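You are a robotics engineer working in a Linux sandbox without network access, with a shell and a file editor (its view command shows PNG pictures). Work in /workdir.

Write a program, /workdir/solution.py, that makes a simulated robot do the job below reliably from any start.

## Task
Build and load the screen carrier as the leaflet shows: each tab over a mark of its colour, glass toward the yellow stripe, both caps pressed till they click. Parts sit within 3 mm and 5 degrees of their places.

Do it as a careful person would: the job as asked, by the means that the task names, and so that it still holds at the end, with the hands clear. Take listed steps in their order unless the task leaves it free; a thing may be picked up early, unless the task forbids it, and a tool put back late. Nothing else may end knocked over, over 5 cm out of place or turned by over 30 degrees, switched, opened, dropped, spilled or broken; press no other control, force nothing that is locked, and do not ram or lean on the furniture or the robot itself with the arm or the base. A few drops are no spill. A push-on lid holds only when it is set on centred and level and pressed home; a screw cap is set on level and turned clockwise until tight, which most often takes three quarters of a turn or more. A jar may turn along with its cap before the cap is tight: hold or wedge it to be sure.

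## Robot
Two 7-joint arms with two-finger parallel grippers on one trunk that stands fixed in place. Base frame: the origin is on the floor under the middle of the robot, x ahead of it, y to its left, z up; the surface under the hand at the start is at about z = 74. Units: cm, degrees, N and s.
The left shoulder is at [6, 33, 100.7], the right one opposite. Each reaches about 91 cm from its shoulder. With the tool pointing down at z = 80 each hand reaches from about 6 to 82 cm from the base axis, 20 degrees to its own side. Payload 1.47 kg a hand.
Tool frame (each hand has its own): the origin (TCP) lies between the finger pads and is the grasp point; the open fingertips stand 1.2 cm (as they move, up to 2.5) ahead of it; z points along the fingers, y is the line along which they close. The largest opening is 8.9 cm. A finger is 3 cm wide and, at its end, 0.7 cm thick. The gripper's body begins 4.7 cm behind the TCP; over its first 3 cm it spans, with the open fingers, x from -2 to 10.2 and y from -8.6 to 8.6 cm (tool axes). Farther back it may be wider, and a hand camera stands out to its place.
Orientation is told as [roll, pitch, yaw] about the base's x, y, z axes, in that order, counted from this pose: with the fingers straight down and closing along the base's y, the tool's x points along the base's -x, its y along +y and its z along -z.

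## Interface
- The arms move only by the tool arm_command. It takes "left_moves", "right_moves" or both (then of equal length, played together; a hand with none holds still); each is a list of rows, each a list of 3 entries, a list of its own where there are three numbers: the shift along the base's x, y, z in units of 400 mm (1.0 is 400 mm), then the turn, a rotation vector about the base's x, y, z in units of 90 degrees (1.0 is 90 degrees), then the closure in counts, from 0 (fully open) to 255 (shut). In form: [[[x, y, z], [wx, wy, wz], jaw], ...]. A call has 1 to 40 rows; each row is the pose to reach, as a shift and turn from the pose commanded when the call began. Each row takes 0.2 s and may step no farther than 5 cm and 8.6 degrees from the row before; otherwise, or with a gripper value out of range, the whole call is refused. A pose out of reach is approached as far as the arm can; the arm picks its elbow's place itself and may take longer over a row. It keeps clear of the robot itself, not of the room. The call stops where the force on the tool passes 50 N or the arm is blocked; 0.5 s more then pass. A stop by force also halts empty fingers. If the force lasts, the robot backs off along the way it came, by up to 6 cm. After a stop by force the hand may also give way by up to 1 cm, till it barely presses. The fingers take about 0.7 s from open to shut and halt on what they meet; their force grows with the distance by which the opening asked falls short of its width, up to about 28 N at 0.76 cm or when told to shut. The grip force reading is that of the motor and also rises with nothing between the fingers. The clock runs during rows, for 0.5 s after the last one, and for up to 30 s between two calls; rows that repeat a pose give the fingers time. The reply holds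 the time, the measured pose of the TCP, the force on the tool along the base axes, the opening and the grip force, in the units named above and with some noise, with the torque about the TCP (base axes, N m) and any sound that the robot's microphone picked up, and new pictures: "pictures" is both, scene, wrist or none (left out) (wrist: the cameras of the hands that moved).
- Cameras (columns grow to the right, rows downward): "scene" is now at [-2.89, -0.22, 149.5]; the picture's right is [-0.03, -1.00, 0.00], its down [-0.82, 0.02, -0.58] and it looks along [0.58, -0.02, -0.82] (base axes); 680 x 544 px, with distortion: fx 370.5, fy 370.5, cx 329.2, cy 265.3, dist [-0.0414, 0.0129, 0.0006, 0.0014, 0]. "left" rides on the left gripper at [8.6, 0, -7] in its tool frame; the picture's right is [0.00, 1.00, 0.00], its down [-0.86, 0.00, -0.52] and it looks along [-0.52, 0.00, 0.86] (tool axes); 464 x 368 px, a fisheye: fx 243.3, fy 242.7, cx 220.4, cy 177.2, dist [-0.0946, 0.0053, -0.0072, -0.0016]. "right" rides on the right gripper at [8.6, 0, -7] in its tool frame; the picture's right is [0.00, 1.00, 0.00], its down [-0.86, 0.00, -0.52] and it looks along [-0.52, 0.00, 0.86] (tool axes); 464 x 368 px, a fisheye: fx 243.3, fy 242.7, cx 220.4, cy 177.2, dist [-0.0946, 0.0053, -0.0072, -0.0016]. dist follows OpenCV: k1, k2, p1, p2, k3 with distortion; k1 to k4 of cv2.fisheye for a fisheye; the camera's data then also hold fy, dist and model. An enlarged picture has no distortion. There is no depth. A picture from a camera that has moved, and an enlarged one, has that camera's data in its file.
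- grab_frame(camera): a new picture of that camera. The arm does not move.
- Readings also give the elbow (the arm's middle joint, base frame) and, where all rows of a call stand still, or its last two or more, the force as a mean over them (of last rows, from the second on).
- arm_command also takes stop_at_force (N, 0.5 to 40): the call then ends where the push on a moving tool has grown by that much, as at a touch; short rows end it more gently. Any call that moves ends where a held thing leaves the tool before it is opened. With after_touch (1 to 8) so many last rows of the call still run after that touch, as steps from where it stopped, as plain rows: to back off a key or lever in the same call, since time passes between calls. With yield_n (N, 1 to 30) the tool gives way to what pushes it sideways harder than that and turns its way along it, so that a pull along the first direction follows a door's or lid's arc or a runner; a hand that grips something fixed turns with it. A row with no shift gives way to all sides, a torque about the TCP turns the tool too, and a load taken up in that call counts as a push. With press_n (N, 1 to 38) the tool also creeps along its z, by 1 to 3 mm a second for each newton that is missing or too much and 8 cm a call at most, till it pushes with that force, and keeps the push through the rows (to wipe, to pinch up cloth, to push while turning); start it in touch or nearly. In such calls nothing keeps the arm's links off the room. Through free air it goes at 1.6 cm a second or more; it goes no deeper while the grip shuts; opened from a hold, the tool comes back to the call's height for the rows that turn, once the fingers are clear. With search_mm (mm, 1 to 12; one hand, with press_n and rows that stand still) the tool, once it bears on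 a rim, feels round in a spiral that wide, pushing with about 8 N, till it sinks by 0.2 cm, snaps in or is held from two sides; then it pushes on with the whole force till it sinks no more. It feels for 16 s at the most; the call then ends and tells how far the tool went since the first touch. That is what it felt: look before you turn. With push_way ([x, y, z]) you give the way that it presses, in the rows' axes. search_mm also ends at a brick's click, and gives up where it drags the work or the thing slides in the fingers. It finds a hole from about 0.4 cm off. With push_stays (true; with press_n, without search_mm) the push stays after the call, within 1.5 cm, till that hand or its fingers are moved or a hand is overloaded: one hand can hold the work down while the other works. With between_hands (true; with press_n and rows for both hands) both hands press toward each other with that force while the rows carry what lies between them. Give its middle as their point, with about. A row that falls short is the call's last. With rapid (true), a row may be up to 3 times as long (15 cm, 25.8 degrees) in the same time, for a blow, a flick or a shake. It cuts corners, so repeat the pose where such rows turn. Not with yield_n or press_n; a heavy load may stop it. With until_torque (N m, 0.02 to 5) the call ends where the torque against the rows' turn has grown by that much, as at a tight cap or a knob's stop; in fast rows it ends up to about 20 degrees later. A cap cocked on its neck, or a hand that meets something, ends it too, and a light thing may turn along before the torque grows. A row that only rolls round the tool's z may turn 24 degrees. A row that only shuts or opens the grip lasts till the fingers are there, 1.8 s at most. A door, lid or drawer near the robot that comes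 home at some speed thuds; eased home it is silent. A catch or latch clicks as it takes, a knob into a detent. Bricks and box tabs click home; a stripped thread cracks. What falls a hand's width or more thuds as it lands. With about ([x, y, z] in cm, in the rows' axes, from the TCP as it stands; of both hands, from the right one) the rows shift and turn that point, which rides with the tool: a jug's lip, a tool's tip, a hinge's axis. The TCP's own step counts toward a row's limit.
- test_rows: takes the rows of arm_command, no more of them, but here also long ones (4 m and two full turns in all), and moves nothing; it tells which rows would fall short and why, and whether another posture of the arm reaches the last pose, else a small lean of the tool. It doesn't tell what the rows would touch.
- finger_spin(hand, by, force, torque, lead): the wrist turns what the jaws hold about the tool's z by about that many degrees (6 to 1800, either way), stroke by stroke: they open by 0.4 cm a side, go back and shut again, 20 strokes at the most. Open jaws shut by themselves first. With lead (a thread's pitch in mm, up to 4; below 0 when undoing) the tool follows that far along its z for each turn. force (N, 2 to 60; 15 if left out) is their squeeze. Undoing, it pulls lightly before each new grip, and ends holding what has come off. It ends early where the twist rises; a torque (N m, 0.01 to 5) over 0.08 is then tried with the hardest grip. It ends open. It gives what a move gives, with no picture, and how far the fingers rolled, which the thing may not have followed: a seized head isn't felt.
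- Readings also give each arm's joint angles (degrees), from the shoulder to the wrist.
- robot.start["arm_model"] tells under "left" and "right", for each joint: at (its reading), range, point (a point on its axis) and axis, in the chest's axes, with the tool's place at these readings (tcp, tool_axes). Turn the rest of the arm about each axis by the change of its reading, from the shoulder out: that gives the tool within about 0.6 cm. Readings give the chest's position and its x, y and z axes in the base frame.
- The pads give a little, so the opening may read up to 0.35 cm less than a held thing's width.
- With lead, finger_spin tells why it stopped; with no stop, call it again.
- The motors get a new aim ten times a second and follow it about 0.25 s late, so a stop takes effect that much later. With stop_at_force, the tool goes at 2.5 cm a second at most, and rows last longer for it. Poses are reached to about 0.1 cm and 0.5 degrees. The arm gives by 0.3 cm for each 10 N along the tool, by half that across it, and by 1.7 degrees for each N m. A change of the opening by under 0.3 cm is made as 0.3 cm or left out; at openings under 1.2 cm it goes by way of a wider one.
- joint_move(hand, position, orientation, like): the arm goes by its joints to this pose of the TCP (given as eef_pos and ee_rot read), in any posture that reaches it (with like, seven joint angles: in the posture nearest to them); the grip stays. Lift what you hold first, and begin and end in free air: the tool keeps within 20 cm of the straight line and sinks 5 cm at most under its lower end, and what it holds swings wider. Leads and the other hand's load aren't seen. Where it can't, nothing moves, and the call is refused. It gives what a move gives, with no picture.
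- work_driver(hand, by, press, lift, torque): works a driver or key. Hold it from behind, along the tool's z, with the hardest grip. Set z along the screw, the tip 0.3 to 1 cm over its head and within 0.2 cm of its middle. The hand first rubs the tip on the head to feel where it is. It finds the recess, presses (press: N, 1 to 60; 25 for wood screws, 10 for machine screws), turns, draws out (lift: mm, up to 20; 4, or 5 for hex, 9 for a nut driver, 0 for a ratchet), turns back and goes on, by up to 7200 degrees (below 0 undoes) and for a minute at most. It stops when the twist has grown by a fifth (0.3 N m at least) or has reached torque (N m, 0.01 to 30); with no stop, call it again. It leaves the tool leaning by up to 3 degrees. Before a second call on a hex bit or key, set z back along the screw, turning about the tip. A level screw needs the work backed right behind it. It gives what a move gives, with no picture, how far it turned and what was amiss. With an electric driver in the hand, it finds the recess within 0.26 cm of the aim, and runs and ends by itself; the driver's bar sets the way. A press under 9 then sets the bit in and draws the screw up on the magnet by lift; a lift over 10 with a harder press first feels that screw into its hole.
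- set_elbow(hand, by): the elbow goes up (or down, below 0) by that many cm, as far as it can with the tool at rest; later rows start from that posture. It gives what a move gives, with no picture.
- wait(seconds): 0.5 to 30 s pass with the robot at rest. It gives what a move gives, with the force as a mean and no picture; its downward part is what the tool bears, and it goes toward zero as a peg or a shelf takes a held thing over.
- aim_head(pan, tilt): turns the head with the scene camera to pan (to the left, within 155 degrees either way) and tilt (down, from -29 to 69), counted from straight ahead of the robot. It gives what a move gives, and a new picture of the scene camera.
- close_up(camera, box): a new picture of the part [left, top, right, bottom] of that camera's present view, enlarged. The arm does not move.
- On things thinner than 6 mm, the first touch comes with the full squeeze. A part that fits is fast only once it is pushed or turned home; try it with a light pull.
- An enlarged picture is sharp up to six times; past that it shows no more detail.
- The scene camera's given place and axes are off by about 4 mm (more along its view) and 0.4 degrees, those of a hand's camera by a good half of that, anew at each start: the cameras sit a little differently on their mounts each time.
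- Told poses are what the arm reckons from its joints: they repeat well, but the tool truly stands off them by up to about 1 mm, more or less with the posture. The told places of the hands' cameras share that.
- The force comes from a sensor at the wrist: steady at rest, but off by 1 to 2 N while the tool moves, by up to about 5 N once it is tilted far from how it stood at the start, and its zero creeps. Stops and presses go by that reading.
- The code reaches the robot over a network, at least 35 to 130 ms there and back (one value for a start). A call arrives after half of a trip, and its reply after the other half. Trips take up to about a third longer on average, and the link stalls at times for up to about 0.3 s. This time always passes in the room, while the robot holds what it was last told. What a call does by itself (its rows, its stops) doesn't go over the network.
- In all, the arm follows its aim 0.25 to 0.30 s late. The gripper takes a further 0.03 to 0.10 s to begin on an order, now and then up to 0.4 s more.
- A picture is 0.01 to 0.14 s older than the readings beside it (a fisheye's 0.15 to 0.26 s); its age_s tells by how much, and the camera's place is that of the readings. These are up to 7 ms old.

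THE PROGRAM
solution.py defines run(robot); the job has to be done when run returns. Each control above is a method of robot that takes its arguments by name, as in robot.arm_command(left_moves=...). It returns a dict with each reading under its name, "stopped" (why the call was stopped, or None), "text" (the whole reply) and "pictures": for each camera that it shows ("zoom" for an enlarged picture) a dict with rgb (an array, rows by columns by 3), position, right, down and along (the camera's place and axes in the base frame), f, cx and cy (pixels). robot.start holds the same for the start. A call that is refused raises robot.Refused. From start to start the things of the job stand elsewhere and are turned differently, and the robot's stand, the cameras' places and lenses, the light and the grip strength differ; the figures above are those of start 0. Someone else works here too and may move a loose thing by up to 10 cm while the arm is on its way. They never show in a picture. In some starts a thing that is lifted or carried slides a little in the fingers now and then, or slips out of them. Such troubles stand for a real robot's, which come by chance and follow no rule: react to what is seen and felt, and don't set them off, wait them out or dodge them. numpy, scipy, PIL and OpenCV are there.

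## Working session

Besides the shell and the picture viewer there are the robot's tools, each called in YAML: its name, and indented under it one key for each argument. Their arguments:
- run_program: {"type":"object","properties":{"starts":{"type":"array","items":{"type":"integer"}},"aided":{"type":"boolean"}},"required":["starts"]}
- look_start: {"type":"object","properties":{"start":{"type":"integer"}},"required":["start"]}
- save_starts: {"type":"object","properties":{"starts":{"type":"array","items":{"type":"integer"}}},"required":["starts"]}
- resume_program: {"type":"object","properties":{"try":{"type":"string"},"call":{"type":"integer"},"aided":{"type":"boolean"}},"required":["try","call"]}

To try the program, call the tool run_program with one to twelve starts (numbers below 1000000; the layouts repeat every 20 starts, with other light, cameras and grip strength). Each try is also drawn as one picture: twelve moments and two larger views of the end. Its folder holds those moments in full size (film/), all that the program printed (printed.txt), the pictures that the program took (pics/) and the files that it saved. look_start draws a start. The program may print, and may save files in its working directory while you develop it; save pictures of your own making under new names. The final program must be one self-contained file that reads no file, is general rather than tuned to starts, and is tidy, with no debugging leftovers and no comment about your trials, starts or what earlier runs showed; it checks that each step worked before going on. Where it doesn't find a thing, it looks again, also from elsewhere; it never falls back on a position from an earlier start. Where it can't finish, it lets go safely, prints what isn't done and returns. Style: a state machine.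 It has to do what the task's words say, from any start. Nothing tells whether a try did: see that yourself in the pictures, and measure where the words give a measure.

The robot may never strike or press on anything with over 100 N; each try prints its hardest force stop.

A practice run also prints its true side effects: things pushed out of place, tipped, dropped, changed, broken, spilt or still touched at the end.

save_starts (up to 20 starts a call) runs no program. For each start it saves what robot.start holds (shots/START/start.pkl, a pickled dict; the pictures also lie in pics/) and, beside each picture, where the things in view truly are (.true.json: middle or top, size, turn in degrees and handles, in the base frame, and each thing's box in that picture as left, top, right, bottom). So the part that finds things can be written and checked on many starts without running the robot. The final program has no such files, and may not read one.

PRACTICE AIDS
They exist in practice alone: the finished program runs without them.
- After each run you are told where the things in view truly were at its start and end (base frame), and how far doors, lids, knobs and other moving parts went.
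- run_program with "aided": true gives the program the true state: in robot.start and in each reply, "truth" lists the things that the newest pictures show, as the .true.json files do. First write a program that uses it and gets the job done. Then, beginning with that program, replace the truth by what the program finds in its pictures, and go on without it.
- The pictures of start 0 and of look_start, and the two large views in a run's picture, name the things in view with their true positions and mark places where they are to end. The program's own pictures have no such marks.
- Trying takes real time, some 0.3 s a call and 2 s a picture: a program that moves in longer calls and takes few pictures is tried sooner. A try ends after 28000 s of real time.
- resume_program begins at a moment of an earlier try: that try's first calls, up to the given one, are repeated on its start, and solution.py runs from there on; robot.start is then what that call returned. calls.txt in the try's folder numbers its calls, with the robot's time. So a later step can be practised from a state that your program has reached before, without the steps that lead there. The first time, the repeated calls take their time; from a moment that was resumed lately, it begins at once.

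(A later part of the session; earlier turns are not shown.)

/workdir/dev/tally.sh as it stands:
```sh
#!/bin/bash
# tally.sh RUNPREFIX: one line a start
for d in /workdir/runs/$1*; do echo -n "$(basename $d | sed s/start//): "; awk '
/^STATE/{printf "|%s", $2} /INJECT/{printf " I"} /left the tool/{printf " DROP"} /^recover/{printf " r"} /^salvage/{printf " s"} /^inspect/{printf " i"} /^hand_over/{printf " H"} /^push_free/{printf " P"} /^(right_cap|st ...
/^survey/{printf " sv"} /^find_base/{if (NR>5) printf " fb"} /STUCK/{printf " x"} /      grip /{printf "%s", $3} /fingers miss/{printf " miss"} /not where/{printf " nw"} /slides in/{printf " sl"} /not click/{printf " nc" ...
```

run_program:
  starts: [1020,1021,1022,1023,1024,1025,1026,1027,1028,1029,1030,1031]
  aided: false

```text
start 1020: the program ran to its end; ended at 544 s after 304 calls; force stops 0; side effects: none; picture: runs/053_start1020/film.png
truly, at the start (base frame, cm): carrier base middle [49.6, -5.1, 74.8], turned -83.0 degrees; ribbed side panel middle [45.8, 22.2, 77.8], turned -87.0 degrees; notched cross rail middle [46.2, 15.0, 77.3], turned 3.0 degrees; ribbed side panel middle [46.0, 18.5, 77.8], turned -87.0 degrees; notched cross rail middle [46.4, 11.2, 77.3], turned 3.0 degrees; keeper bar middle [54.6, 35.8, 74.5], turned 98.0 degrees; green-tabbed screen middle [52.2, -28.6, 78.9], turned -91.0 degrees; green-tabbed screen middle [43.5, -28.5, 78.9], turned -91.0 degrees; green-tabbed screen middle [58.0, -28.7, 78.9], turned 89.0 degrees; purple-tabbed screen middle [40.6, -28.5, 79.0], turned -91.0 degrees; purple-tabbed screen middle [49.3, -28.6, 79.0], turned 89.0 degrees; red-tabbed screen middle [46.4, -28.5, 79.1], turned -91.0 degrees; red-tabbed screen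 middle [55.1, -28.6, 79.1], turned -91.0 degrees; locking cap middle [59.6, -42.6, 74.8], turned -136.0 degrees; locking cap middle [66.4, -28.7, 74.8], turned 134.0 degrees; slotted panel holder middle [46.1, 16.9, 74.7], turned -87.0 degrees
truly, at the end (base frame, cm): carrier base middle [49.5, -5.1, 74.8], turned -83.0 degrees; ribbed side panel middle [50.5, -13.4, 77.9], turned 97.0 degrees; notched cross rail middle [58.9, -3.9, 82.6], turned 97.0 degrees; ribbed side panel middle [48.6, 3.2, 77.9], turned -83.0 degrees; notched cross rail middle [40.2, -6.3, 82.6], turned -83.0 degrees; keeper bar middle [49.5, -5.1, 83.7], turned -83.0 degrees; green-tabbed screen middle [44.8, -5.7, 79.9], turned -83.0 degrees; green-tabbed screen middle [42.5, -6.0, 79.9], turned -83.0 degrees; green-tabbed screen middle [47.2, -5.4, 79.9], turned -83.0 degrees; purple-tabbed screen middle [49.6, -5.1, 80.0], turned -83.0 degrees; purple-tabbed screen middle [52.0, -4.8, 80.0], turned -83.0 degrees; red-tabbed screen middle [54.4, -4.5, 80.1], turned -83.0 degrees; red-tabbed screen middle [56.7, -4.2, 80.1], turned -83.0 degrees; locking cap middle [58.9, -3.9, 85.1], turned -112.0 degrees; locking cap middle [40.2, -6.3, 85.1], turned 171.0 degrees; slotted screen holder middle [49.4, -28.6, 75.1], turned -91.0 degrees
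The carrier is built and loaded.

start 1021: the program ran to its end; ended at 597 s after 304 calls; force stops 0; side effects: none; picture: runs/053_start1021/film.png
truly, at the start (base frame, cm): carrier base middle [58.9, -8.4, 74.8], turned -88.0 degrees; ribbed side panel middle [56.6, 21.9, 77.8], turned -86.0 degrees; notched cross rail middle [57.1, 14.7, 77.3], turned 4.0 degrees; ribbed side panel middle [56.9, 18.1, 77.8], turned -86.0 degrees; notched cross rail middle [57.3, 10.9, 77.3], turned 4.0 degrees; keeper bar middle [53.2, 35.6, 74.5], turned -102.0 degrees; green-tabbed screen middle [55.8, -30.9, 78.9], turned -87.0 degrees; green-tabbed screen middle [47.2, -31.4, 78.9], turned -87.0 degrees; green-tabbed screen middle [61.6, -30.6, 78.9], turned 93.0 degrees; purple-tabbed screen middle [44.3, -31.6, 79.0], turned -87.0 degrees; purple-tabbed screen middle [53.0, -31.1, 79.0], turned 93.0 degrees; red-tabbed screen middle [50.1, -31.3, 79.1], turned -87.0 degrees; red-tabbed screen middle [58.7, -30.7, 79.1], turned -87.0 degrees; locking cap middle [41.1, -48.4, 74.8], turned 167.0 degrees; locking cap middle [56.7, -44.7, 74.8], turned -163.0 degrees; slotted panel holder middle [57.0, 16.6, 74.7], turned -86.0 degrees
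truly, at the end (base frame, cm): carrier base middle [58.9, -8.3, 74.8], turned -88.0 degrees; ribbed side panel middle [59.2, -16.7, 77.9], turned 92.0 degrees; notched cross rail middle [49.4, -8.7, 82.6], turned -88.0 degrees; ribbed side panel middle [58.5, 0.0, 77.9], turned -88.0 degrees; notched cross rail middle [68.2, -8.0, 82.6], turned 92.0 degrees; keeper bar middle [58.7, -8.3, 83.7], turned 93.0 degrees; green-tabbed screen middle [54.1, -8.6, 79.9], turned -88.0 degrees; green-tabbed screen middle [56.5, -8.5, 79.9], turned -88.0 degrees; green-tabbed screen middle [51.7, -8.7, 79.9], turned -88.0 degrees; purple-tabbed screen middle [61.3, -8.3, 80.0], turned -88.0 degrees; purple-tabbed screen middle [58.8, -8.4, 80.0], turned -88.0 degrees; red-tabbed screen middle [63.6, -8.2, 80.1], turned -88.0 degrees; red-tabbed screen middle [66.1, -8.1, 80.1], turned -88.0 degrees; locking cap middle [49.4, -8.7, 85.1], turned -161.0 degrees; locking cap middle [68.2, -8.0, 85.1], turned -145.0 degrees; slotted screen holder middle [53.0, -31.1, 75.1], turned -87.0 degrees
The carrier is built and loaded.

start 1022: the program ran to its end; ended at 592 s after 304 calls; force stops 0; side effects: none; picture: runs/053_start1022/film.png
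truly, at the start (base frame, cm): carrier base middle [58.1, 4.1, 74.8], turned 91.0 degrees; ribbed side panel middle [64.3, 36.2, 77.8], turned -92.0 degrees; notched cross rail middle [64.1, 29.0, 77.3], turned -2.0 degrees; ribbed side panel middle [64.2, 32.4, 77.8], turned -92.0 degrees; notched cross rail middle [64.0, 25.2, 77.3], turned -2.0 degrees; keeper bar middle [74.9, 54.3, 74.5], turned -49.0 degrees; green-tabbed screen middle [62.7, -18.0, 78.9], turned -91.0 degrees; green-tabbed screen middle [54.0, -17.8, 78.9], turned -91.0 degrees; green-tabbed screen middle [68.5, -18.2, 78.9], turned 89.0 degrees; purple-tabbed screen middle [51.1, -17.8, 79.0], turned -91.0 degrees; purple-tabbed screen middle [59.8, -18.0, 79.0], turned 89.0 degrees; red-tabbed screen middle [56.9, -17.9, 79.1], turned -91.0 degrees; red-tabbed screen middle [65.6, -18.1, 79.1], turned -91.0 degrees; locking cap middle [48.0, -32.6, 74.8], turned -67.0 degrees; locking cap middle [77.2, -17.8, 74.8], turned 41.0 degrees
truly, at the end (base frame, cm): carrier base middle [58.1, 4.0, 74.8], turned 91.0 degrees; ribbed side panel middle [58.3, -4.3, 77.9], turned 91.0 degrees; notched cross rail middle [67.5, 4.2, 82.6], turned -89.0 degrees; ribbed side panel middle [58.0, 12.4, 77.9], turned -89.0 degrees; notched cross rail middle [48.7, 3.9, 82.6], turned -89.0 degrees; keeper bar middle [58.2, 4.0, 83.7], turned -89.0 degrees; green-tabbed screen middle [62.8, 4.1, 79.9], turned 91.0 degrees; green-tabbed screen middle [60.5, 4.1, 79.9], turned 91.0 degrees; green-tabbed screen middle [65.2, 4.1, 79.9], turned 91.0 degrees; purple-tabbed screen middle [55.6, 4.0, 80.0], turned 91.0 degrees; purple-tabbed screen middle [58.1, 4.0, 80.0], turned 91.0 degrees; red-tabbed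 screen middle [53.2, 3.9, 80.1], turned 91.0 degrees; red-tabbed screen middle [50.9, 3.9, 80.1], turned 91.0 degrees; locking cap middle [48.7, 3.9, 85.1], turned -125.0 degrees; locking cap middle [67.5, 4.2, 85.1], turned 86.0 degrees
The carrier is built and loaded.

start 1023: the program ran to its end; ended at 595 s after 312 calls; force stops 0; side effects: none; picture: runs/053_start1023/film.png
truly, at the start (base frame, cm): carrier base middle [58.3, -10.0, 74.8], turned -90.0 degrees; ribbed side panel middle [57.7, 16.5, 77.8], turned -95.0 degrees; notched cross rail middle [57.1, 9.2, 77.3], turned -5.0 degrees; ribbed side panel middle [57.4, 12.7, 77.8], turned -95.0 degrees; notched cross rail middle [56.8, 5.4, 77.3], turned -5.0 degrees; keeper bar middle [69.8, 27.5, 74.5], turned 110.0 degrees; green-tabbed screen middle [63.3, -31.3, 78.9], turned -89.0 degrees; green-tabbed screen middle [54.6, -31.4, 78.9], turned -89.0 degrees; green-tabbed screen middle [69.1, -31.2, 78.9], turned 91.0 degrees; purple-tabbed screen middle [51.7, -31.4, 79.0], turned -89.0 degrees; purple-tabbed screen middle [60.4, -31.3, 79.0], turned 91.0 degrees; red-tabbed screen middle [57.5, -31.4, 79.1], turned -89.0 degrees; red-tabbed screen middle [66.2, -31.2, 79.1], turned -89.0 degrees; locking cap middle [73.0, -44.5, 74.8], turned -30.0 degrees; locking cap middle [44.6, -40.3, 74.8], turned 100.0 degrees; slotted panel holder middle [57.2, 11.1, 74.7], turned -95.0 degrees
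truly, at the end (base frame, cm): carrier base middle [58.3, -10.0, 74.8], turned -90.0 degrees; ribbed side panel middle [58.3, -1.6, 77.9], turned -90.0 degrees; notched cross rail middle [48.9, -10.0, 82.6], turned 90.0 degrees; ribbed side panel middle [58.4, -18.3, 77.9], turned 90.0 degrees; notched cross rail middle [67.7, -9.9, 82.6], turned 90.0 degrees; keeper bar middle [58.3, -9.9, 83.7], turned -90.0 degrees; green-tabbed screen middle [53.6, -9.9, 79.9], turned -90.0 degrees; green-tabbed screen middle [56.0, -9.9, 79.9], turned -90.0 degrees; green-tabbed screen middle [51.1, -9.9, 79.9], turned -90.0 degrees; purple-tabbed screen middle [60.8, -9.9, 80.0], turned -90.0 degrees; purple-tabbed screen middle [58.4, -9.9, 80.0], turned -90.0 degrees; red-tabbed screen middle [63.2, -9.9, 80.1], turned -90.0 degrees; red-tabbed screen middle [65.5, -9.9, 80.1], turned -90.0 degrees; locking cap middle [67.7, -9.9, 85.1], turned -30.0 degrees; locking cap middle [48.9, -10.0, 85.1], turned -65.0 degrees; slotted screen holder middle [60.4, -31.3, 75.1], turned -89.0 degrees
The carrier is built and loaded.

start 1024: the program ran to its end; ended at 736 s after 383 calls; force stops 0; side effects: none; picture: runs/053_start1024/film.png
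truly, at the start (base frame, cm): carrier base middle [56.5, -5.2, 74.8], turned -75.0 degrees; ribbed side panel middle [62.9, 25.6, 77.8], turned -93.0 degrees; notched cross rail middle [62.6, 18.3, 77.3], turned -3.0 degrees; ribbed side panel middle [62.7, 21.8, 77.8], turned -93.0 degrees; notched cross rail middle [62.4, 14.5, 77.3], turned -3.0 degrees; keeper bar middle [60.9, 41.3, 74.5], turned -97.0 degrees; green-tabbed screen middle [64.0, -32.8, 78.9], turned -85.0 degrees; green-tabbed screen middle [55.4, -33.6, 78.9], turned -85.0 degrees; green-tabbed screen middle [69.8, -32.3, 78.9], turned 95.0 degrees; purple-tabbed screen middle [52.5, -33.8, 79.0], turned -85.0 degrees; purple-tabbed screen middle [61.2, -33.1, 79.0], turned 95.0 degrees; red-tabbed screen middle [58.3, -33.3, 79.1], turned -85.0 degrees; red-tabbed screen middle [66.9, -32.5, 79.1], turned -85.0 degrees; locking cap middle [40.6, -45.7, 74.8], turned 116.0 degrees; locking cap middle [39.8, -26.5, 74.8], turned 18.0 degrees; slotted screen holder middle [61.2, -33.1, 75.1], turned -85.0 degrees
truly, at the end (base frame, cm): carrier base middle [56.5, -5.2, 74.8], turned -75.0 degrees; ribbed side panel middle [54.3, 2.8, 77.9], turned -75.0 degrees; notched cross rail middle [65.6, -2.8, 82.6], turned 105.0 degrees; ribbed side panel middle [58.7, -13.3, 77.9], turned 105.0 degrees; notched cross rail middle [47.5, -7.7, 82.6], turned -75.0 degrees; keeper bar middle [56.5, -5.2, 83.7], turned 105.0 degrees; green-tabbed screen middle [51.8, -6.4, 79.9], turned -75.0 degrees; green-tabbed screen middle [54.2, -5.8, 79.9], turned -75.0 degrees; green-tabbed screen middle [49.6, -7.0, 79.9], turned -75.0 degrees; purple-tabbed screen middle [58.8, -4.5, 80.0], turned -75.0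 degrees; purple-tabbed screen middle [56.5, -5.1, 80.0], turned -75.0 degrees; red-tabbed screen middle [61.2, -3.9, 80.1], turned -75.0 degrees; red-tabbed screen middle [63.5, -3.3, 80.1], turned -75.0 degrees; locking cap middle [65.6, -2.8, 85.1], turned 160.0 degrees; locking cap middle [47.5, -7.7, 85.1], turned 33.0 degrees; slotted screen holder middle [61.2, -33.1, 75.1], turned -85.0 degrees
The carrier is built and loaded.

start 1025: the program ran to its end; ended at 693 s after 362 calls; force stops 0; side effects: none; picture: runs/053_start1025/film.png
truly, at the start (base frame, cm): carrier base middle [58.6, -1.2, 74.8], turned -103.0 degrees; ribbed side panel middle [57.5, 27.3, 77.8], turned -85.0 degrees; notched cross rail middle [58.2, 20.1, 77.3], turned 5.0 degrees; ribbed side panel middle [57.9, 23.5, 77.8], turned -85.0 degrees; notched cross rail middle [58.5, 16.3, 77.3], turned 5.0 degrees; keeper bar middle [54.9, 36.2, 74.5], turned 97.0 degrees; green-tabbed screen middle [64.8, -28.7, 78.9], turned -97.0 degrees; green-tabbed screen middle [56.1, -27.7, 78.9], turned -97.0 degrees; green-tabbed screen middle [70.5, -29.4, 78.9], turned 83.0 degrees; purple-tabbed screen middle [53.3, -27.3, 79.0], turned -97.0 degrees; purple-tabbed screen middle [61.9, -28.4, 79.0], turned 83.0 degrees; red-tabbed screen middle [59.0, -28.0, 79.1], turned -97.0 degrees; red-tabbed screen middle [67.7, -29.1, 79.1], turned -97.0 degrees; locking cap middle [47.1, -22.4, 74.8], turned 23.0 degrees; locking cap middle [46.5, -30.8, 74.8], turned -77.0 degrees; slotted panel holder middle [58.0, 22.0, 74.7], turned -85.0 degrees
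truly, at the end (base frame, cm): carrier base middle [58.6, -1.2, 74.8], turned -102.0 degrees; ribbed side panel middle [60.4, 6.9, 77.9], turned -102.0 degrees; notched cross rail middle [49.5, 0.7, 82.6], turned 78.0 degrees; ribbed side panel middle [56.8, -9.4, 77.9], turned 77.0 degrees; notched cross rail middle [67.9, -3.3, 82.6], turned 78.0 degrees; keeper bar middle [58.7, -1.3, 83.7], turned 78.0 degrees; green-tabbed screen middle [54.0, -0.3, 79.9], turned -102.0 degrees; green-tabbed screen middle [56.3, -0.8, 79.9], turned -103.0 degrees; green-tabbed screen middle [51.7, 0.3, 79.9], turned -102.0 degrees; purple-tabbed screen middle [61.0, -1.8, 80.0], turned -103.0 degrees; purple-tabbed screen middle [58.7, -1.3, 80.0], turned -103.0 degrees; red-tabbed screen middle [63.3, -2.3, 80.1], turned -103.0 degrees; red-tabbed screen middle [65.6, -2.8, 80.1], turned -103.0 degrees; locking cap middle [67.9, -3.3, 85.1], turned -48.0 degrees; locking cap middle [49.5, 0.7, 85.1], turned 120.0 degrees
The carrier is built and loaded.

start 1026: the program ran to its end; ended at 886 s after 413 calls; force stops 0; side effects: none; picture: runs/053_start1026/film.png
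truly, at the start (base frame, cm): carrier base middle [55.2, -6.8, 74.8], turned 102.0 degrees; ribbed side panel middle [49.7, 21.3, 77.8], turned -88.0 degrees; notched cross rail middle [50.0, 14.0, 77.3], turned 2.0 degrees; ribbed side panel middle [49.9, 17.5, 77.8], turned -88.0 degrees; notched cross rail middle [50.2, 10.2, 77.3], turned 2.0 degrees; keeper bar middle [55.3, 35.5, 74.5], turned 68.0 degrees; green-tabbed screen middle [62.7, -33.4, 78.9], turned -88.0 degrees; green-tabbed screen middle [54.0, -33.7, 78.9], turned -88.0 degrees; green-tabbed screen middle [68.5, -33.2, 78.9], turned 92.0 degrees; purple-tabbed screen middle [51.1, -33.8, 79.0], turned -88.0 degrees; purple-tabbed screen middle [59.8, -33.5, 79.0], turned 92.0 degrees; red-tabbed screen middle [56.9, -33.6, 79.1], turned -88.0 degrees; red-tabbed screen middle [65.6, -33.3, 79.1], turned -88.0 degrees; locking cap middle [53.8, -57.7, 74.8], turned -48.0 degrees; locking cap middle [45.2, -27.6, 74.8], turned 120.0 degrees; slotted panel holder middle [49.9, 15.9, 74.7], turned -88.0 degrees
truly, at the end (base frame, cm): carrier base middle [55.2, -6.9, 74.8], turned 103.0 degrees; ribbed side panel middle [57.1, -15.0, 77.9], turned 103.0 degrees; notched cross rail middle [64.4, -4.8, 82.6], turned 103.0 degrees; ribbed side panel middle [53.3, 1.2, 77.9], turned -77.0 degrees; notched cross rail middle [46.0, -9.0, 82.6], turned -77.0 degrees; keeper bar middle [55.3, -6.9, 83.7], turned 103.0 degrees; green-tabbed screen middle [59.9, -5.9, 79.9], turned 103.0 degrees; green-tabbed screen middle [57.6, -6.4, 79.9], turned 103.0 degrees; green-tabbed screen middle [62.2, -5.4, 79.9], turned 103.0 degrees; purple-tabbed screen middle [52.9, -7.5, 80.0], turned 103.0 degrees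; purple-tabbed screen middle [55.2, -7.0, 80.0], turned 103.0 degrees; red-tabbed screen middle [50.5, -8.0, 80.1], turned 103.0 degrees; red-tabbed screen middle [48.2, -8.5, 80.1], turned 103.0 degrees; locking cap middle [46.0, -9.0, 85.1], turned 104.0 degrees; locking cap middle [64.4, -4.8, 85.1], turned 148.0 degrees; slotted screen holder middle [59.8, -33.5, 75.1], turned -88.0 degrees
The carrier is built and loaded.

start 1027: the program ran to its end; ended at 617 s after 330 calls; force stops 0; side effects: none; picture: runs/053_start1027/film.png
truly, at the start (base frame, cm): carrier base middle [60.4, 9.3, 74.8], turned -2.0 degrees; ribbed side panel middle [62.9, 37.5, 77.8], turned -81.0 degrees; notched cross rail middle [64.1, 30.4, 77.3], turned 9.0 degrees; ribbed side panel middle [63.6, 33.8, 77.8], turned -81.0 degrees; notched cross rail middle [64.8, 26.6, 77.3], turned 9.0 degrees; keeper bar middle [73.9, 52.0, 74.5], turned 61.0 degrees; green-tabbed screen middle [72.6, -14.6, 78.9], turned -91.0 degrees; green-tabbed screen middle [63.9, -14.4, 78.9], turned -91.0 degrees; green-tabbed screen middle [78.4, -14.7, 78.9], turned 89.0 degrees; purple-tabbed screen middle [61.0, -14.4, 79.0], turned -91.0 degrees; purple-tabbed screen middle [69.7, -14.6, 79.0], turned 89.0 degrees; red-tabbed screen middle [66.8, -14.5, 79.1], turned -91.0 degrees; red-tabbed screen middle [75.5, -14.7, 79.1], turned -91.0 degrees; locking cap middle [80.3, -28.7, 74.8], turned -55.0 degrees; slotted panel holder middle [63.8, 32.2, 74.7], turned -81.0 degrees; slotted screen holder middle [69.7, -14.6, 75.1], turned -91.0 degrees
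truly, at the end (base frame, cm): carrier base middle [60.4, 9.2, 74.8], turned -2.0 degrees; ribbed side panel middle [52.1, 9.6, 77.9], turned -2.0 degrees; notched cross rail middle [60.1, -0.1, 82.6], turned -2.0 degrees; ribbed side panel middle [68.8, 9.0, 77.9], turned 178.0 degrees; notched cross rail middle [60.7, 18.6, 82.6], turned -2.0 degrees; keeper bar middle [60.4, 9.2, 83.7], turned 178.0 degrees; green-tabbed screen middle [60.4, 4.5, 79.9], turned -2.0 degrees; green-tabbed screen middle [60.4, 6.9, 79.9], turned -2.0 degrees; green-tabbed screen middle [60.3, 2.1, 79.9], turned -2.0 degrees; purple-tabbed screen middle [60.6, 11.7, 80.0], turned -2.0 degrees; purple-tabbed screen middle [60.5, 9.3, 80.0], turned -2.0 degrees; red-tabbed screen middle [60.8, 16.5, 80.1], turned -2.0 degrees; red-tabbed screen middle [60.7, 14.1, 80.1], turned -2.0 degrees; locking cap middle [60.1, -0.1, 85.1], turned 169.0 degrees; locking cap middle [60.7, 18.6, 85.1], turned 2.0 degrees
The carrier is built and loaded.

start 1028: the program ran to its end; ended at 616 s after 316 calls; force stops 0; side effects: none; picture: runs/053_start1028/film.png
truly, at the start (base frame, cm): carrier base middle [67.1, 1.0, 74.8], turned -99.0 degrees; ribbed side panel middle [65.3, 30.8, 77.8], turned -105.0 degrees; notched cross rail middle [63.5, 23.8, 77.3], turned -15.0 degrees; ribbed side panel middle [64.4, 27.1, 77.8], turned -105.0 degrees; notched cross rail middle [62.5, 20.1, 77.3], turned -15.0 degrees; keeper bar middle [67.8, 45.4, 74.5], turned 67.0 degrees; green-tabbed screen middle [69.6, -23.1, 78.9], turned -84.0 degrees; green-tabbed screen middle [60.9, -23.9, 78.9], turned -84.0 degrees; green-tabbed screen middle [75.3, -22.5, 78.9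], turned 96.0 degrees; purple-tabbed screen middle [58.0, -24.2, 79.0], turned -84.0 degrees; purple-tabbed screen middle [66.7, -23.4, 79.0], turned 96.0 degrees; red-tabbed screen middle [63.8, -23.7, 79.1], turned -84.0 degrees; red-tabbed screen middle [72.5, -22.8, 79.1], turned -84.0 degrees; locking cap middle [61.4, -41.5, 74.8], turned 20.0 degrees; locking cap middle [50.4, -22.5, 74.8], turned -123.0 degrees; slotted panel holder middle [64.0, 25.6, 74.7], turned -105.0 degrees
truly, at the end (base frame, cm): carrier base middle [58.4, 2.5, 74.8], turned -98.0 degrees; ribbed side panel middle [59.6, 10.8, 77.9], turned -98.0 degrees; notched cross rail middle [67.8, 1.2, 82.6], turned 82.0 degrees; ribbed side panel middle [57.3, -5.8, 77.9], turned 82.0 degrees; notched cross rail middle [49.1, 3.8, 82.6], turned 82.0 degrees; keeper bar middle [58.4, 2.4, 83.7], turned 82.0 degrees; green-tabbed screen middle [53.7, 3.2, 79.9], turned -98.0 degrees; green-tabbed screen middle [56.0, 2.8, 79.9], turned -98.0 degrees; green-tabbed screen middle [51.3, 3.5, 79.9], turned -98.0 degrees; purple-tabbed screen middle [60.8, 2.2, 80.0], turned -98.0 degrees; purple-tabbed screen middle [58.4, 2.5, 80.0], turned -98.0 degrees; red-tabbed screen middle [63.2, 1.8, 80.1], turned -98.0 degrees; red-tabbed screen middle [65.6, 1.5, 80.1], turned -98.0 degrees; locking cap middle [49.1, 3.8, 85.1], turned -29.0 degrees; locking cap middle [67.8, 1.2, 85.1], turned -86.0 degrees
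The carrier is built and loaded.

start 1029: the program ran to its end; ended at 557 s after 298 calls; force stops 0; side effects: none; picture: runs/053_start1029/film.png
truly, at the start (base frame, cm): carrier base middle [59.2, 5.0, 74.8], turned -91.0 degrees; ribbed side panel middle [62.1, 31.1, 77.8], turned -95.0 degrees; notched cross rail middle [61.5, 23.8, 77.3], turned -5.0 degrees; ribbed side panel middle [61.8, 27.3, 77.8], turned -95.0 degrees; notched cross rail middle [61.2, 20.0, 77.3], turned -5.0 degrees; keeper bar middle [68.7, 49.9, 74.5], turned -31.0 degrees; green-tabbed screen middle [61.7, -20.7, 78.9], turned -104.0 degrees; green-tabbed screen middle [53.2, -18.6, 78.9], turned -104.0 degrees; green-tabbed screen middle [67.3, -22.1, 78.9], turned 76.0 degrees; purple-tabbed screen middle [50.4, -17.9, 79.0], turned -104.0 degrees; purple-tabbed screen middle [58.9, -20.0, 79.0], turned 76.0 degrees; red-tabbed screen middle [56.1, -19.3, 79.1], turned -104.0 degrees; red-tabbed screen middle [64.5, -21.4, 79.1], turned -104.0 degrees; locking cap middle [72.5, -36.8, 74.8], turned -57.0 degrees; locking cap middle [52.8, -36.5, 74.8], turned 26.0 degrees; slotted screen holder middle [58.9, -20.0, 75.1], turned -104.0 degrees
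truly, at the end (base frame, cm): carrier base middle [59.2, 5.0, 74.8], turned -91.0 degrees; ribbed side panel middle [59.3, 13.3, 77.9], turned -91.0 degrees; notched cross rail middle [49.8, 5.1, 82.6], turned 89.0 degrees; ribbed side panel middle [59.1, -3.4, 77.9], turned 89.0 degrees; notched cross rail middle [68.6, 4.9, 82.6], turned 89.0 degrees; keeper bar middle [59.2, 4.9, 83.7], turned -90.0 degrees; green-tabbed screen middle [54.4, 5.1, 79.9], turned -91.0 degrees; green-tabbed screen middle [56.8, 5.1, 79.9], turned -91.0 degrees; green-tabbed screen middle [52.0, 5.1, 79.9], turned -91.0 degrees; purple-tabbed screen middle [61.7, 5.0, 80.0], turned -91.0 degrees; purple-tabbed screen middle [59.3, 5.1, 80.0], turned -91.0 degrees; red-tabbed screen middle [64.0, 5.0, 80.1], turned -91.0 degrees; red-tabbed screen middle [66.4, 5.0, 80.1], turned -91.0 degrees; locking cap middle [49.8, 5.1, 85.1], turned -14.0 degrees; locking cap middle [68.6, 4.9, 85.1], turned 115.0 degrees
The carrier is built and loaded.

start 1030: the program ran to its end; ended at 634 s after 332 calls; force stops 0; side effects: none; picture: runs/053_start1030/film.png
truly, at the start (base frame, cm): carrier base middle [68.7, 2.7, 74.8], turned -83.0 degrees; ribbed side panel middle [70.4, 29.5, 77.8], turned -91.0 degrees; notched cross rail middle [70.2, 22.2, 77.3], turned -1.0 degrees; ribbed side panel middle [70.3, 25.7, 77.8], turned -91.0 degrees; notched cross rail middle [70.2, 18.4, 77.3], turned -1.0 degrees; keeper bar middle [64.6, 41.9, 74.5], turned 95.0 degrees; green-tabbed screen middle [73.8, -22.2, 78.9], turned -82.0 degrees; green-tabbed screen middle [65.2, -23.4, 78.9], turned -82.0 degrees; green-tabbed screen middle [79.6, -21.4, 78.9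], turned 98.0 degrees; purple-tabbed screen middle [62.3, -23.8, 79.0], turned -82.0 degrees; purple-tabbed screen middle [70.9, -22.6, 79.0], turned 98.0 degrees; red-tabbed screen middle [68.1, -23.0, 79.1], turned -82.0 degrees; red-tabbed screen middle [76.7, -21.8, 79.1], turned -82.0 degrees; locking cap middle [53.1, -20.0, 74.8], turned -131.0 degrees; locking cap middle [64.2, -45.6, 74.8], turned 26.0 degrees
truly, at the end (base frame, cm): carrier base middle [59.0, 1.8, 74.8], turned -83.0 degrees; ribbed side panel middle [57.9, 10.1, 77.9], turned -83.0 degrees; notched cross rail middle [49.7, 0.6, 82.6], turned 97.0 degrees; ribbed side panel middle [60.0, -6.5, 77.9], turned 97.0 degrees; notched cross rail middle [68.3, 3.0, 82.6], turned 97.0 degrees; keeper bar middle [59.0, 1.8, 83.7], turned -82.0 degrees; green-tabbed screen middle [54.1, 1.2, 79.9], turned -83.0 degrees; green-tabbed screen middle [56.6, 1.5, 79.9], turned -83.0 degrees; green-tabbed screen middle [51.8, 0.9, 79.9], turned -82.0 degrees; purple-tabbed screen middle [61.3, 2.1, 80.0], turned -83.0 degrees; purple-tabbed screen middle [58.9, 1.8, 80.0], turned -83.0 degrees; red-tabbed screen middle [63.7, 2.4, 80.1], turned -83.0 degrees; red-tabbed screen middle [66.1, 2.7, 80.1], turned -83.0 degrees; locking cap middle [68.3, 3.0, 85.1], turned -109.0 degrees; locking cap middle [49.7, 0.6, 85.1], turned 78.0 degrees
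The carrier is built and loaded.

start 1031: the program ran to its end; ended at 604 s after 327 calls; force stops 0; side effects: none; picture: runs/053_start1031/film.png
truly, at the start (base frame, cm): carrier base middle [65.8, -4.4, 74.8], turned -74.0 degrees; ribbed side panel middle [68.8, 23.6, 77.8], turned -88.0 degrees; notched cross rail middle [69.0, 16.3, 77.3], turned 2.0 degrees; ribbed side panel middle [68.9, 19.8, 77.8], turned -88.0 degrees; notched cross rail middle [69.2, 12.5, 77.3], turned 2.0 degrees; keeper bar middle [60.3, 41.5, 74.5], turned -137.0 degrees; green-tabbed screen middle [73.9, -30.1, 78.9], turned -92.0 degrees; green-tabbed screen middle [65.2, -29.8, 78.9], turned -92.0 degrees; green-tabbed screen middle [79.7, -30.4, 78.9], turned 88.0 degrees; purple-tabbed screen middle [62.3, -29.7, 79.0], turned -92.0 degrees; purple-tabbed screen middle [71.0, -30.0, 79.0], turned 88.0 degrees; red-tabbed screen middle [68.1, -29.9, 79.1], turned -92.0 degrees; red-tabbed screen middle [76.8, -30.3, 79.1], turned -92.0 degrees; locking cap middle [73.4, -45.0, 74.8], turned -8.0 degrees; locking cap middle [56.5, -32.9, 74.8], turned 32.0 degrees
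truly, at the end (base frame, cm): carrier base middle [59.1, -6.4, 74.8], turned -75.0 degrees; ribbed side panel middle [56.8, 1.6, 77.9], turned -75.0 degrees; notched cross rail middle [49.9, -9.0, 82.6], turned -75.0 degrees; ribbed side panel middle [61.2, -14.5, 77.9], turned 105.0 degrees; notched cross rail middle [68.1, -3.9, 82.6], turned -75.0 degrees; keeper bar middle [59.0, -6.5, 83.7], turned 106.0 degrees; green-tabbed screen middle [54.3, -7.7, 79.9], turned -75.0 degrees; green-tabbed screen middle [56.7, -7.0, 79.9], turned -75.0 degrees; green-tabbed screen middle [52.0, -8.3, 79.9], turned -75.0 degrees; purple-tabbed screen middle [61.3, -5.8, 80.0], turned -75.0 degrees; purple-tabbed screen middle [59.0, -6.4, 80.0], turned -75.0 degrees; red-tabbed screen middle [63.6, -5.1, 80.1], turned -75.0 degrees; red-tabbed screen middle [66.0, -4.5, 80.1], turned -75.0 degrees; locking cap middle [68.1, -3.9, 85.1], turned 22.0 degrees; locking cap middle [49.9, -9.0, 85.1], turned -74.0 degrees
The carrier is built and loaded.
```

```bash
cd /workdir && dev/tally.sh 053; ls runs/053_start1024 | head -30; ls dev
```

```text
053_1020: |14 DONE
053_1021: |14 DONE
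053_1022: |12 sv|14 DONE
053_1023: |5 x|14 DONE
053_1024: |9 x x x i|10 x|12 nw sv r|14 DONE
053_1025: |5 x x x i|7 x|10 DROP r sc0.0 i|14 DONE
053_1026: |12 x x x x x x x x x x x x x x x|14 DONE
053_1027: |11 miss nw sv|14 DONE
053_1028: |1 nw|14 DONE
053_1029: |12 miss nw sv|14 DONE
053_1030: |5 x|14 DONE
053_1031: |13 miss|14 DONE
calls.txt
case1.pkl
film
film.png
fits.pkl
hand1.pkl
hand2.pkl
log.txt
pics
printed.txt
solution.py
state0.pkl
state1.pkl
state10.pkl
state11.pkl
state12.pkl
state13.pkl
state14.pkl
state2.pkl
state3.pkl
state4.pkl
state5.pkl
state6.pkl
state7.pkl
state8.pkl
state9.pkl
brief.sh
capneg.py
capshow.py
capsit.py
capsit2.py
capstat.py
cases.py
e1.py
e2.py
e3.py
e4.py
e5.py
e6.py
e7.py
e8.py
ed.py
exp.py
exp2.py
exp3.py
facing.py
firsts.py
handshow.py
hazard.py
held.py
ins.py
insp.py
lg.sh
lib0.py
lib1.py
mod.py
montage.py
ov.py
pic.py
reach.py
rect.py
redrop.py
resume.sh
salv.sh
scrstat.py
scrstop.py
sheet.py
show.py
summ.py
surv.py
t_cal.py
t_cal2.py
t_cal3.py
t_cap.py
t_clash.py
t_col.py
t_crowd.py
t_face.py
t_fall.py
t_gain.py
t_hand.py
t_hold.py
t_hook.py
t_lines.py
t_one.py
t_pass.py
t_plan.py
t_plan2.py
t_plan3.py
t_post.py
t_rect.py
t_salv.py
t_scr.py
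t_search.py
t_shove.py
t_wedge.py
t_z.py
tail.py
tally.sh
```

```bash
cd /workdir && cat src/a_geometry.py src/c_parts.py
```

```text
"""Builds and loads the screen carrier: panels, rails, screens, keeper bar, caps.

Lengths are in cm and angles in degrees. A pose is a 4 x 4 matrix in the robot's base frame.
A part's own frame has x along the part, y across it and its origin in the middle of its top.
The carrier's frame lies on the table under the base's middle, with x away from the stripe.
"""
import copy
import itertools
import re
from collections import Counter
from contextlib import suppress
from dataclasses import dataclass, field, replace
from functools import cache, cached_property

import cv2
import numpy as np
from scipy import ndimage
from scipy.optimize import linear_sum_assignment
from scipy.spatial.transform import Rotation

TABLE = 74.0
DOWN = np.diag([-1.0, 1.0, -1.0, 1.0])


class Trouble(Exception):
    """A step did not work, and the job cannot go on from here."""


class Dropped(Exception):
    """The part has left the fingers."""


# ---------------------------------------------------------------- poses

def frame(x=0.0, y=0.0, z=0.0, yaw=0.0, pitch=0.0, roll=0.0):
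    pose = np.eye(4)
    pose[:3, :3] = Rotation.from_euler("xyz", [roll, pitch, yaw], degrees=True).as_matrix()
    pose[:3, 3] = x, y, z
    return pose


def unframe(pose):
    """The six numbers from which frame() makes this pose."""
    roll, pitch, yaw = Rotation.from_matrix(pose[:3, :3]).as_euler("xyz", degrees=True)
    return np.array([*pose[:3, 3], yaw, pitch, roll])


def stacked(turns, places):
    """Many poses at once."""
    poses = np.tile(np.eye(4), (len(turns), 1, 1))
    poses[:, :3, :3], poses[:, :3, 3] = turns, places
    return poses


def inverse(pose):
    return np.linalg.inv(pose)


def carry(pose, points):
    """The points, moved by the pose; by each pose, if there are several."""
    return turned(pose, points) + (pose[:3, 3] if pose.ndim == 2 else pose[..., None, :3, 3])


def turned(pose, vectors):
    return np.asarray(vectors, float) @ np.swapaxes(pose[..., :3, :3], -1, -2).copy()


def shifted(pose, by):
    return frame(*by) @ pose


def distance(one, other):
    """Between two poses, seen from above."""
    return np.linalg.norm((one - other)[:2, 3])


def raised(pose, height):
    return shifted(pose, (0.0, 0.0, height))


def levelled(pose, height):
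    return frame(*pose[:2, 3], height, heading(pose))


def heading(pose):
    return np.degrees(np.arctan2(pose[1, 0], pose[0, 0]))


def halfway(one, other):
    turn = Rotation.from_matrix([one[:3, :3], other[:3, :3]]).mean().as_matrix()
    return stacked([turn], (one + other)[:3, 3] / 2)[0]


def glide(start, end, pace, rounds=0):
    """Even steps of a tool from one pose to the other, with so many more full turns on the way.

    It turns about the vertical where it points down at both ends, else about its own axis.
    """
    axis = np.array([0.0, 0.0, -1.0]) if max(start[2, 2], end[2, 2]) < -0.7 else start[:3, 2]
    turn, shift = Rotation.from_matrix(end[:3, :3] @ start[:3, :3].T), (end - start)[:3, 3]
    swing = unit(np.cross(axis, turn.apply(axis))) * np.arccos(np.clip(axis @ turn.apply(axis), -1, 1))
    twist = (Rotation.from_rotvec(-swing) * turn).as_rotvec() + 2 * np.pi * rounds * axis
    count = int(np.ceil(max(0.5, norm(shift) / pace, np.degrees(np.hypot(norm(swing), norm(twist))) / 8.0)))
    shares = np.arange(1, count + 1)[:, None] / count
    turns = (Rotation.from_rotvec(shares * swing) * Rotation.from_rotvec(shares * twist)).as_matrix()
    return list(stacked(turns @ start[:3, :3], start[:3, 3] + shares * shift))


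def dot(one, other):
    return np.einsum("...i,...i", one, other)


def norm(vector):
    return np.sqrt(dot(vector, vector))


def unit(vector):
    vector = np.asarray(vector, float)
    return vector / np.maximum(norm(vector), 1e-9)[..., None]


def wrap(angle):
    return (angle + 180.0) % 360.0 - 180.0


def direction(angle):
    return np.array([np.cos(np.radians(angle)), np.sin(np.radians(angle)), 0.0])


def bearing(vector):
    return np.degrees(np.arctan2(vector[1], vector[0]))


# ---------------------------------------------------------------- the things

SLOTS = np.linspace(-7.2, 7.2, 7)
SLOT_COLOURS = ["green"] * 3 + ["purple"] * 2 + ["red"] * 2
TAB_PLACES = {"green": 5.6, "purple": 3.0, "red": -5.0}
TAB_HEIGHTS = {"green": 1.3, "purple": 1.5, "red": 1.7}
HOLDER_SLOTS = np.linspace(-8.7, 8.7, 7)
PIN_SPACING = 9.4
GROOVE = 8.6
LEAFLET_LEAN = frame(pitch=35.0)
BASE_SIZE = np.array([22.8, 21.0, 1.6])


def box(x, y, low, high, length, width):
    return np.array([x - length / 2, y - width / 2, low]), np.array([x + length / 2, y + width / 2, high])


def grips(offsets, tilts):
    return list(itertools.product(offsets, (0, 180), tilts))


@dataclass(eq=False)
class Kind:
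    """The looks of a kind of part and the ways to handle it."""
    name: str
    size: tuple             # length, width and height of its body
    rest: float             # height of its top over the table, where it waits
    patches: list           # for searching by colour
    edges: np.ndarray       # for fitting, seen from above
    blocks: list            # its shape in colours, the most telling last, for finding it however it lies
    extras: list = field(default_factory=list)      # boxes of what stands out from the body
    depth: float = 0.0      # how far the fingers reach down past its top
    openings: tuple = ()    # of the fingers, to take it and to let it go
    entry: float = 0.0      # how far it slides into its seat
    grips: list = field(default_factory=list)       # offset along it, yaw and tilt of the hand
    turns: tuple = (0,)     # about its upright axis, that leave it the same
    least: float = 0.6      # score from which a search takes it for found

    @property
    def is_screen(self):
        return self in SCREENS.values()

    @property
    def tab(self):
        """Where along a screen its tab stands."""
        return TAB_PLACES[self.name.split()[0]]

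    @property
    def headings(self):
        """Those that a search has to try."""
        return [0] if self is CAP else range(0, 360 // len(self.turns), 2)

    @property
    def boxes(self):
        length, width, height = self.size
        return [box(0, 0, -height, 0, length, width)] * (height > 0) + self.extras

    @cached_property
    def skin(self):
        return skin_of(self.blocks)

    @cached_property
    def contour(self):
        return contour_of(self.blocks)


class Drum(Kind):
    """A round part with a hole in its bottom."""

    def rim(self, z, share=1.0):
        return circle(0.0, 0.0, z * self.size[2], share * self.size[0] / 2 - 0.015, 16)

    @cached_property
    def skin(self):
        samples = [(point, unit(point * (1, 1, 0))) for z in (-0.15, -0.38, -0.62, -0.85) for point in self.rim(z)]
        samples += [(point, (0, 0, 1 + 2 * z))
                    for z in (0, -1) for share in (0.55, 0.85) for point in self.rim(z, share)]
        return np.array([[*point, *normal, 0.15, TINTS.index(tint)]
                         for tint in ("plain", "white") for point, normal in samples])

    @cached_property
    def contour(self):
        top, bottom = self.rim(0), self.rim(-1)
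        sides = [outline([top[k - 1], bottom[k - 1], bottom[k], top[k]], "any", normal=unit(top[k - 1] + top[k]))
                 for k in range(len(top))]
        return np.vstack([outline(top, "any"), outline(bottom[::-1], "any", normal=(0, 0, -1)), *sides,
                          outline(self.rim(-1, 0.33), "white", wall=False, normal=(0, 0, -1))])


def base_kind():
    length, width, height = BASE_SIZE
    marks = [(colour, u, TAB_PLACES[colour]) for u, colour in zip(SLOTS, SLOT_COLOURS)]
    patches = [patch(colour, 1.0, u + np.array([-0.4, 0.4]), v + np.array([-1.1, 1.1]), height)
               for colour, u, v in marks]
    patches.append(patch("yellow", 2.0, -10.77, np.linspace(-7, 7, 6), height))
    edges = [outline(rectangle(u, v, height, 1.6, 3.2), colour, wall=False) for colour, u, v in marks]
    edges.append(edge((-10.28, -7.2, height), (-10.28, 7.2, height), "yellow", wall=False))
    edges.append(outline(rectangle(0, 0, height, length, width), "black", spacing=0.7))
    blocks = [("black", *box(0, 0, 0, height, length, width)), ("yellow", *box(-10.77, 0, 1, height + 0.01, 1.0, 14.4)),
              *((colour, *box(u, v, 1, height + 0.01, 1.6, 3.2)) for colour, u, v in marks)]
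    return Kind("base", (length, width, 0.0), 0.0, patches, np.vstack(edges), blocks,
                [box(0, 0, 0, height, length, width)])


def panel_kind():
    mouths = [(-10.1, -8.7), *((u - 0.455, u + 0.455) for u in SLOTS), (8.7, 10.1)]
    edges = [edge((-10.6, -0.55, 0), (10.6, -0.55, 0), "blue"),
             edge((10.6, -0.5, 0), (10.6, 0.25, 0), "blue", spacing=0.15),
             edge((-10.6, 0.25, 0), (-10.6, -0.5, 0), "blue", spacing=0.15)]
    for low, high in mouths:
        edges += [edge((low, -0.08, 0), (low, 0.28, 0), "blue", wall=False),
                  edge((high, 0.28, 0), (high, -0.08, 0), "blue", wall=False)]
    for (_, low), (high, _) in zip(mouths, mouths[1:]):
        edges.append(edge((high, 0.55, -0.45), (low, 0.55, -0.45), "blue"))
    ribs = np.linspace(-8.4, 8.4, 8)
    patches = [patch("blue", 2.0, np.linspace(-10.3, 10.3, 12), -0.3, (0.0, -2.0, -4.5)),
               patch("blue", 1.0, ribs, 0.3, 0.0),
               patch("blue", -1.0, (-11.3, 11.3), -0.2, 0.0),
               patch("blue", -1.0, ribs, (-1.1, 1.1), 0.0)]
    cuts = np.sort([-10.6, -9.85, -8.95, *(SLOTS - 0.2), *(SLOTS + 0.2), 8.95, 9.85, 10.6])
    blocks = [block("blue", (-10.6, 10.6), (-0.55, -0.05), (-6.6, 0)),
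              *(block("blue", rib, (-0.05, 0.55), (-5.5, -0.2)) for rib in cuts.reshape(-1, 2))]
    return Kind("side panel", (21.2, 1.1, 6.6), 7.1, patches, np.vstack(edges), blocks, depth=3.2,
                openings=(2.3, 2.1), entry=1.1, grips=grips((0.0, -2.5, 2.5, -4.5, 4.5), (0, 10, 20, 30)))


def rail_kind():
    edges = [outline(rectangle(0, 0, 0, 20.0, 0.81), "orange"),
             edge((10, -0.3, 0), (10, 0.3, 0), "orange", spacing=0.1),
             edge((-10, 0.3, 0), (-10, -0.3, 0), "orange", spacing=0.1)]
    along = np.linspace(-9.6, 9.6, 10)
    patches = [patch("orange", 2.0, along, 0.0, (0.0, -1.0, -2.0)),
               patch("orange", -1.0, (-10.6, 10.6), 0.0, 0.0),
               patch("orange", -1.0, along, (-0.9, 0.9), 0.0)]
    feet = ((-10, -8.92), (-8.28, 8.28), (8.92, 10))
    blocks = [block("plain", (-0.3, 0.3), (-0.3, 0.3), (0, 2.1)), block("orange", (-10, 10), (-0.4, 0.4), (-2.05, 0)),
              *(block("orange", foot, (-0.4, 0.4), (-3.5, -2.05)) for foot in feet)]
    return Kind("cross rail", (20.0, 0.8, 3.5), 4.0, patches, np.vstack(edges), blocks,
                [box(0, 0, 0, 2.1, 0.9, 0.9)], depth=2.2, openings=(2.2, 1.7), entry=1.4,
                grips=grips((1.0, 3.5, 5.5), (0, 10, 20, 30)), turns=(0, 180), least=0.55)


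def screen_kind(colour):
    place, top = TAB_PLACES[colour], TAB_HEIGHTS[colour]
    corners = np.array([(place - 1.1, 0.19, 0.1), (place - 1.1, 0.19, top),
                        (place + 1.1, 0.19, top), (place + 1.1, 0.19, 0.1)])
    edges = [edge(*ends[::side], colour, wall=False, spacing=0.2, normal=(0, -side, 0))
             for ends in zip(corners[1:], corners) for side in (-1, 1)]
    patches = [patch(colour, 2.0, place + np.array([-0.7, 0.0, 0.7]), 0.2, (0.3, top - 0.4)),
               patch(colour, -1.0, place + np.array([-1.6, 1.6]), 0.2, (0.3, top - 0.4))]
    blocks = [block("black", (-8.2, 8.2), (-0.15, 0.15), (-7.4, 0)),
              block("plain", (-8.05, 8.05), (-0.16, -0.15), (-7.25, -0.15)),
              block("orange", (-7.25, 3.75), (-0.17, -0.16), (-2.85, -1.55)),
              block(colour, (place - 1.1, place + 1.1), (0.15, 0.19), (-1.25, top))]
    return Kind(f"{colour} screen", (16.4, 0.3, 7.4), 8.0, patches, np.vstack(edges), blocks,
                [box(place, 0.19, 0, top, 2.2, 0.1)], depth=1.7, openings=(1.5, 0.95), entry=5.5,
                grips=grips((0.0, -0.3, 0.3, -2.0, 2.0), (0, 10, 20)))


def bar_kind():
    edges = [outline(rectangle(0, 0, 0, 22.0, 2.4), "any"),
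             edge((11, -1, 0), (11, 1, 0), "any", spacing=0.2),
             edge((-11, 1, 0), (-11, -1, 0), "any", spacing=0.2)]
    edges += [outline(circle(x, 0, 0, 0.515)[::-1], "any", wall=False) for x in (-PIN_SPACING, PIN_SPACING)]
    along = np.linspace(-10.5, 10.5, 8)
    patches = [patch("grey", 3.0, along, (-0.7, 0.7), 0.0),
               patch("table", 1.0, along, (-2.4, 2.4), -0.5),
               patch("grey", -1.0, along, (-2.0, 2.0), -0.5),
               patch("grey", -0.7, (-11.8, 11.8), (-0.5, 0.5), -0.5)]
    blocks = [block("grey", (-11, 11), (-1.2, 1.2), (-1, 0))]
    return Kind("keeper bar", (22.0, 2.4, 1.0), 1.0, patches, np.vstack(edges), blocks, depth=0.88,
                openings=(4.0, 3.1), entry=2.1, grips=grips((-3.0,), (0, 10, 20, 30)), turns=(0, 180), least=0.75)


def cap_kind():
    def ring(tint, weight, radius, z):
        return tint, weight / 8, np.array(circle(0, 0, z, radius, 8))

    patches = [ring("white", 2.0, 0.6, 0.0), ring("white", -1.0, 1.6, 0.0), ring("table", 1.0, 2.4, -0.8)]
    leaning = [(offset, 0, tilt) for offset in (0.0, -0.75, 0.75) for tilt in (0, 15, 30, 40) if offset * tilt < 20]
    return Drum("cap", (2.2, 2.2, 1.7), 1.7, patches, outline(circle(0, 0, -0.12, 1.085, 16), "white", wall=False),
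                [block("white", (-0.98, 0.98), (-0.98, 0.98), (-1.7, 0))], depth=1.55, openings=(4.0, 3.2), entry=1.1,
                grips=leaning, turns=range(0, 360, 15), least=0.88)


def holder_kind():
    """The screens' holder, with x along the screens. Its patches are those of a full one."""
    along = np.linspace(-7.5, 7.5, 5)
    patches = [patch("dark", 3.0, along, HOLDER_SLOTS, 7.8),
               patch("table", -1.0, (-8.6, 8.6), np.linspace(-10.3, 10.3, 5), 2.2),
               patch("table", -1.0, along, (-10.3, 10.3), 2.2),
               patch("dark", -1.0, (-9.4, 9.4), HOLDER_SLOTS, 7.8),
               patch("dark", -1.0, along, (-10.2, 10.2), 7.8),
               patch("table", 1.0, (-10.0, 10.0), np.linspace(-10, 10, 5), 0.0),
               patch("table", 1.0, along, (-11.8, 11.8), 0.0)]
    for colour, place in TAB_PLACES.items():
        tabs = [side * place + x for side in (-1, 1) for x in (-0.8, 0.8)]
        patches += [patch(colour, 5.0, tabs, HOLDER_SLOTS, 8.8),
                    patch(colour, -5.0, tabs, HOLDER_SLOTS + 1.45, 8.8)]
    return Kind("screen holder", (18.0, 21.5, 0.0), 0.0, patches,
                outline(rectangle(0, 0, 2.2, 18.0, 21.5), "any", spacing=0.7),
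                [("white", *box(0, 0, 0, 2.2, 18.0, 21.5))], [box(0, 0, 0, 2.2, 18.0, 21.5)])


def leaflet_kind():
    """The leaflet's board, told by the two large drawings at its foot. It leans back."""
    paper = (-18.0, -14.2, -5.8, -2.0, 2.0, 5.0, 15.5, 18.0)
    patches = [patch("dark", 2.0, 0.0, (-12.5, -11.0, -9.0, -7.5, 9.0, 10.5), (2.2, 4.0, 6.0)),
               patch("dark", -2.0, 0.0, paper, (2.2, 4.0, 6.0)),
               patch("table", -2.0, 0.0, paper, (0.6, 4.0, 6.0)),
               patch("table", 1.0, 0.0, paper, -1.5)]
    patches = [(tint, weight, carry(LEAFLET_LEAN, points).round(2)) for tint, weight, points in patches]
    return Kind("leaflet", (0.0, 42.0, 0.0), 0.0, patches, np.zeros((0, 16)),
                [("any", *box(6.5, 0, 0, 33.0, 10.0, 42.0))], [box(5.0, 0, 0, 33.0, 10.0, 42.0)])


def obstacle_kind(name, *blocks):
    """A thing that is only known as an obstacle; its first block encloses it."""
    return Kind(name, (0.0, 0.0, 0.0), 0.0, [], np.zeros((0, 16)), list(blocks), [blocks[0][1:]])


BASE, HOLDER, LEAFLET = base_kind(), holder_kind(), leaflet_kind()
RACK = obstacle_kind("rack", block("grey", (-11.3, 11.3), (-7.5, 7.5), (0.0, 1.5)))
GROUND = obstacle_kind("table", block("plain", (-200, 200), (-200, 200), (TABLE - 50, TABLE)),
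                       block("table", (38, 100), (-59, 59), (TABLE - 50, TABLE + 0.01)))
PANEL, RAIL, BAR, CAP = panel_kind(), rail_kind(), bar_kind(), cap_kind()
SCREENS = {colour: screen_kind(colour) for colour in TAB_PLACES}


@dataclass(eq=False)
class Part:
    """A part and its pose: in the robot's frame while it is loose, else in that of what bears it."""
    kind: Kind
    pose: np.ndarray


def boxes_of(parts, pose=np.eye(4)):
    return [(pose @ part.pose, *each) for part in parts for each in part.kind.boxes]


def blocks_of(parts):
    return [(part.pose, *each) for part in parts for each in part.kind.blocks]


def edges_of(parts):
    return np.vstack([moved_edges(part.kind.edges, part.pose) for part in parts])


def patches_of(parts):
    return [(tint, weight, carry(part.pose, points).round(2))
            for part in parts for tint, weight, points in part.kind.patches]


def screens_in_holder(picture, holder):
    """Reads each slot's colour and which way its screen faces from the tabs."""
    screens = []
    for slot, turn, kind in itertools.product(HOLDER_SLOTS, (0, 180), SCREENS.values()):
        pose = frame(0.0, slot, kind.rest, turn)
        tint, _, points = kind.patches[0]
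        share = lookup(picture.tint(tint), picture.project(carry(holder @ pose, points))[None]).mean()
        screens.append((share, Part(kind, pose)))
    best = [max(screens[k:k + 6], key=lambda pair: pair[0]) for k in range(0, len(screens), 6)]
    return [part for share, part in best if share > 0.25]


def leaflet_steps():
    """The parts in the leaflet's order, each with its pose in the finished carrier."""
    return ([Part(PANEL, frame(0, 8.35, 7.13, 180)), Part(PANEL, frame(0, -8.35, 7.13))]
            + [Part(RAIL, frame(u, 0, 9.3, 90)) for u in (PIN_SPACING, -PIN_SPACING)]
            + [Part(SCREENS[colour], frame(u, 0, 9.0, 90))
               for u, colour in zip(SLOTS[::-1], SLOT_COLOURS[::-1])]
            + [Part(BAR, frame(0, 0, 10.3))]
            + [Part(CAP, frame(u, 0, 12.0)) for u in (PIN_SPACING, -PIN_SPACING)])
```

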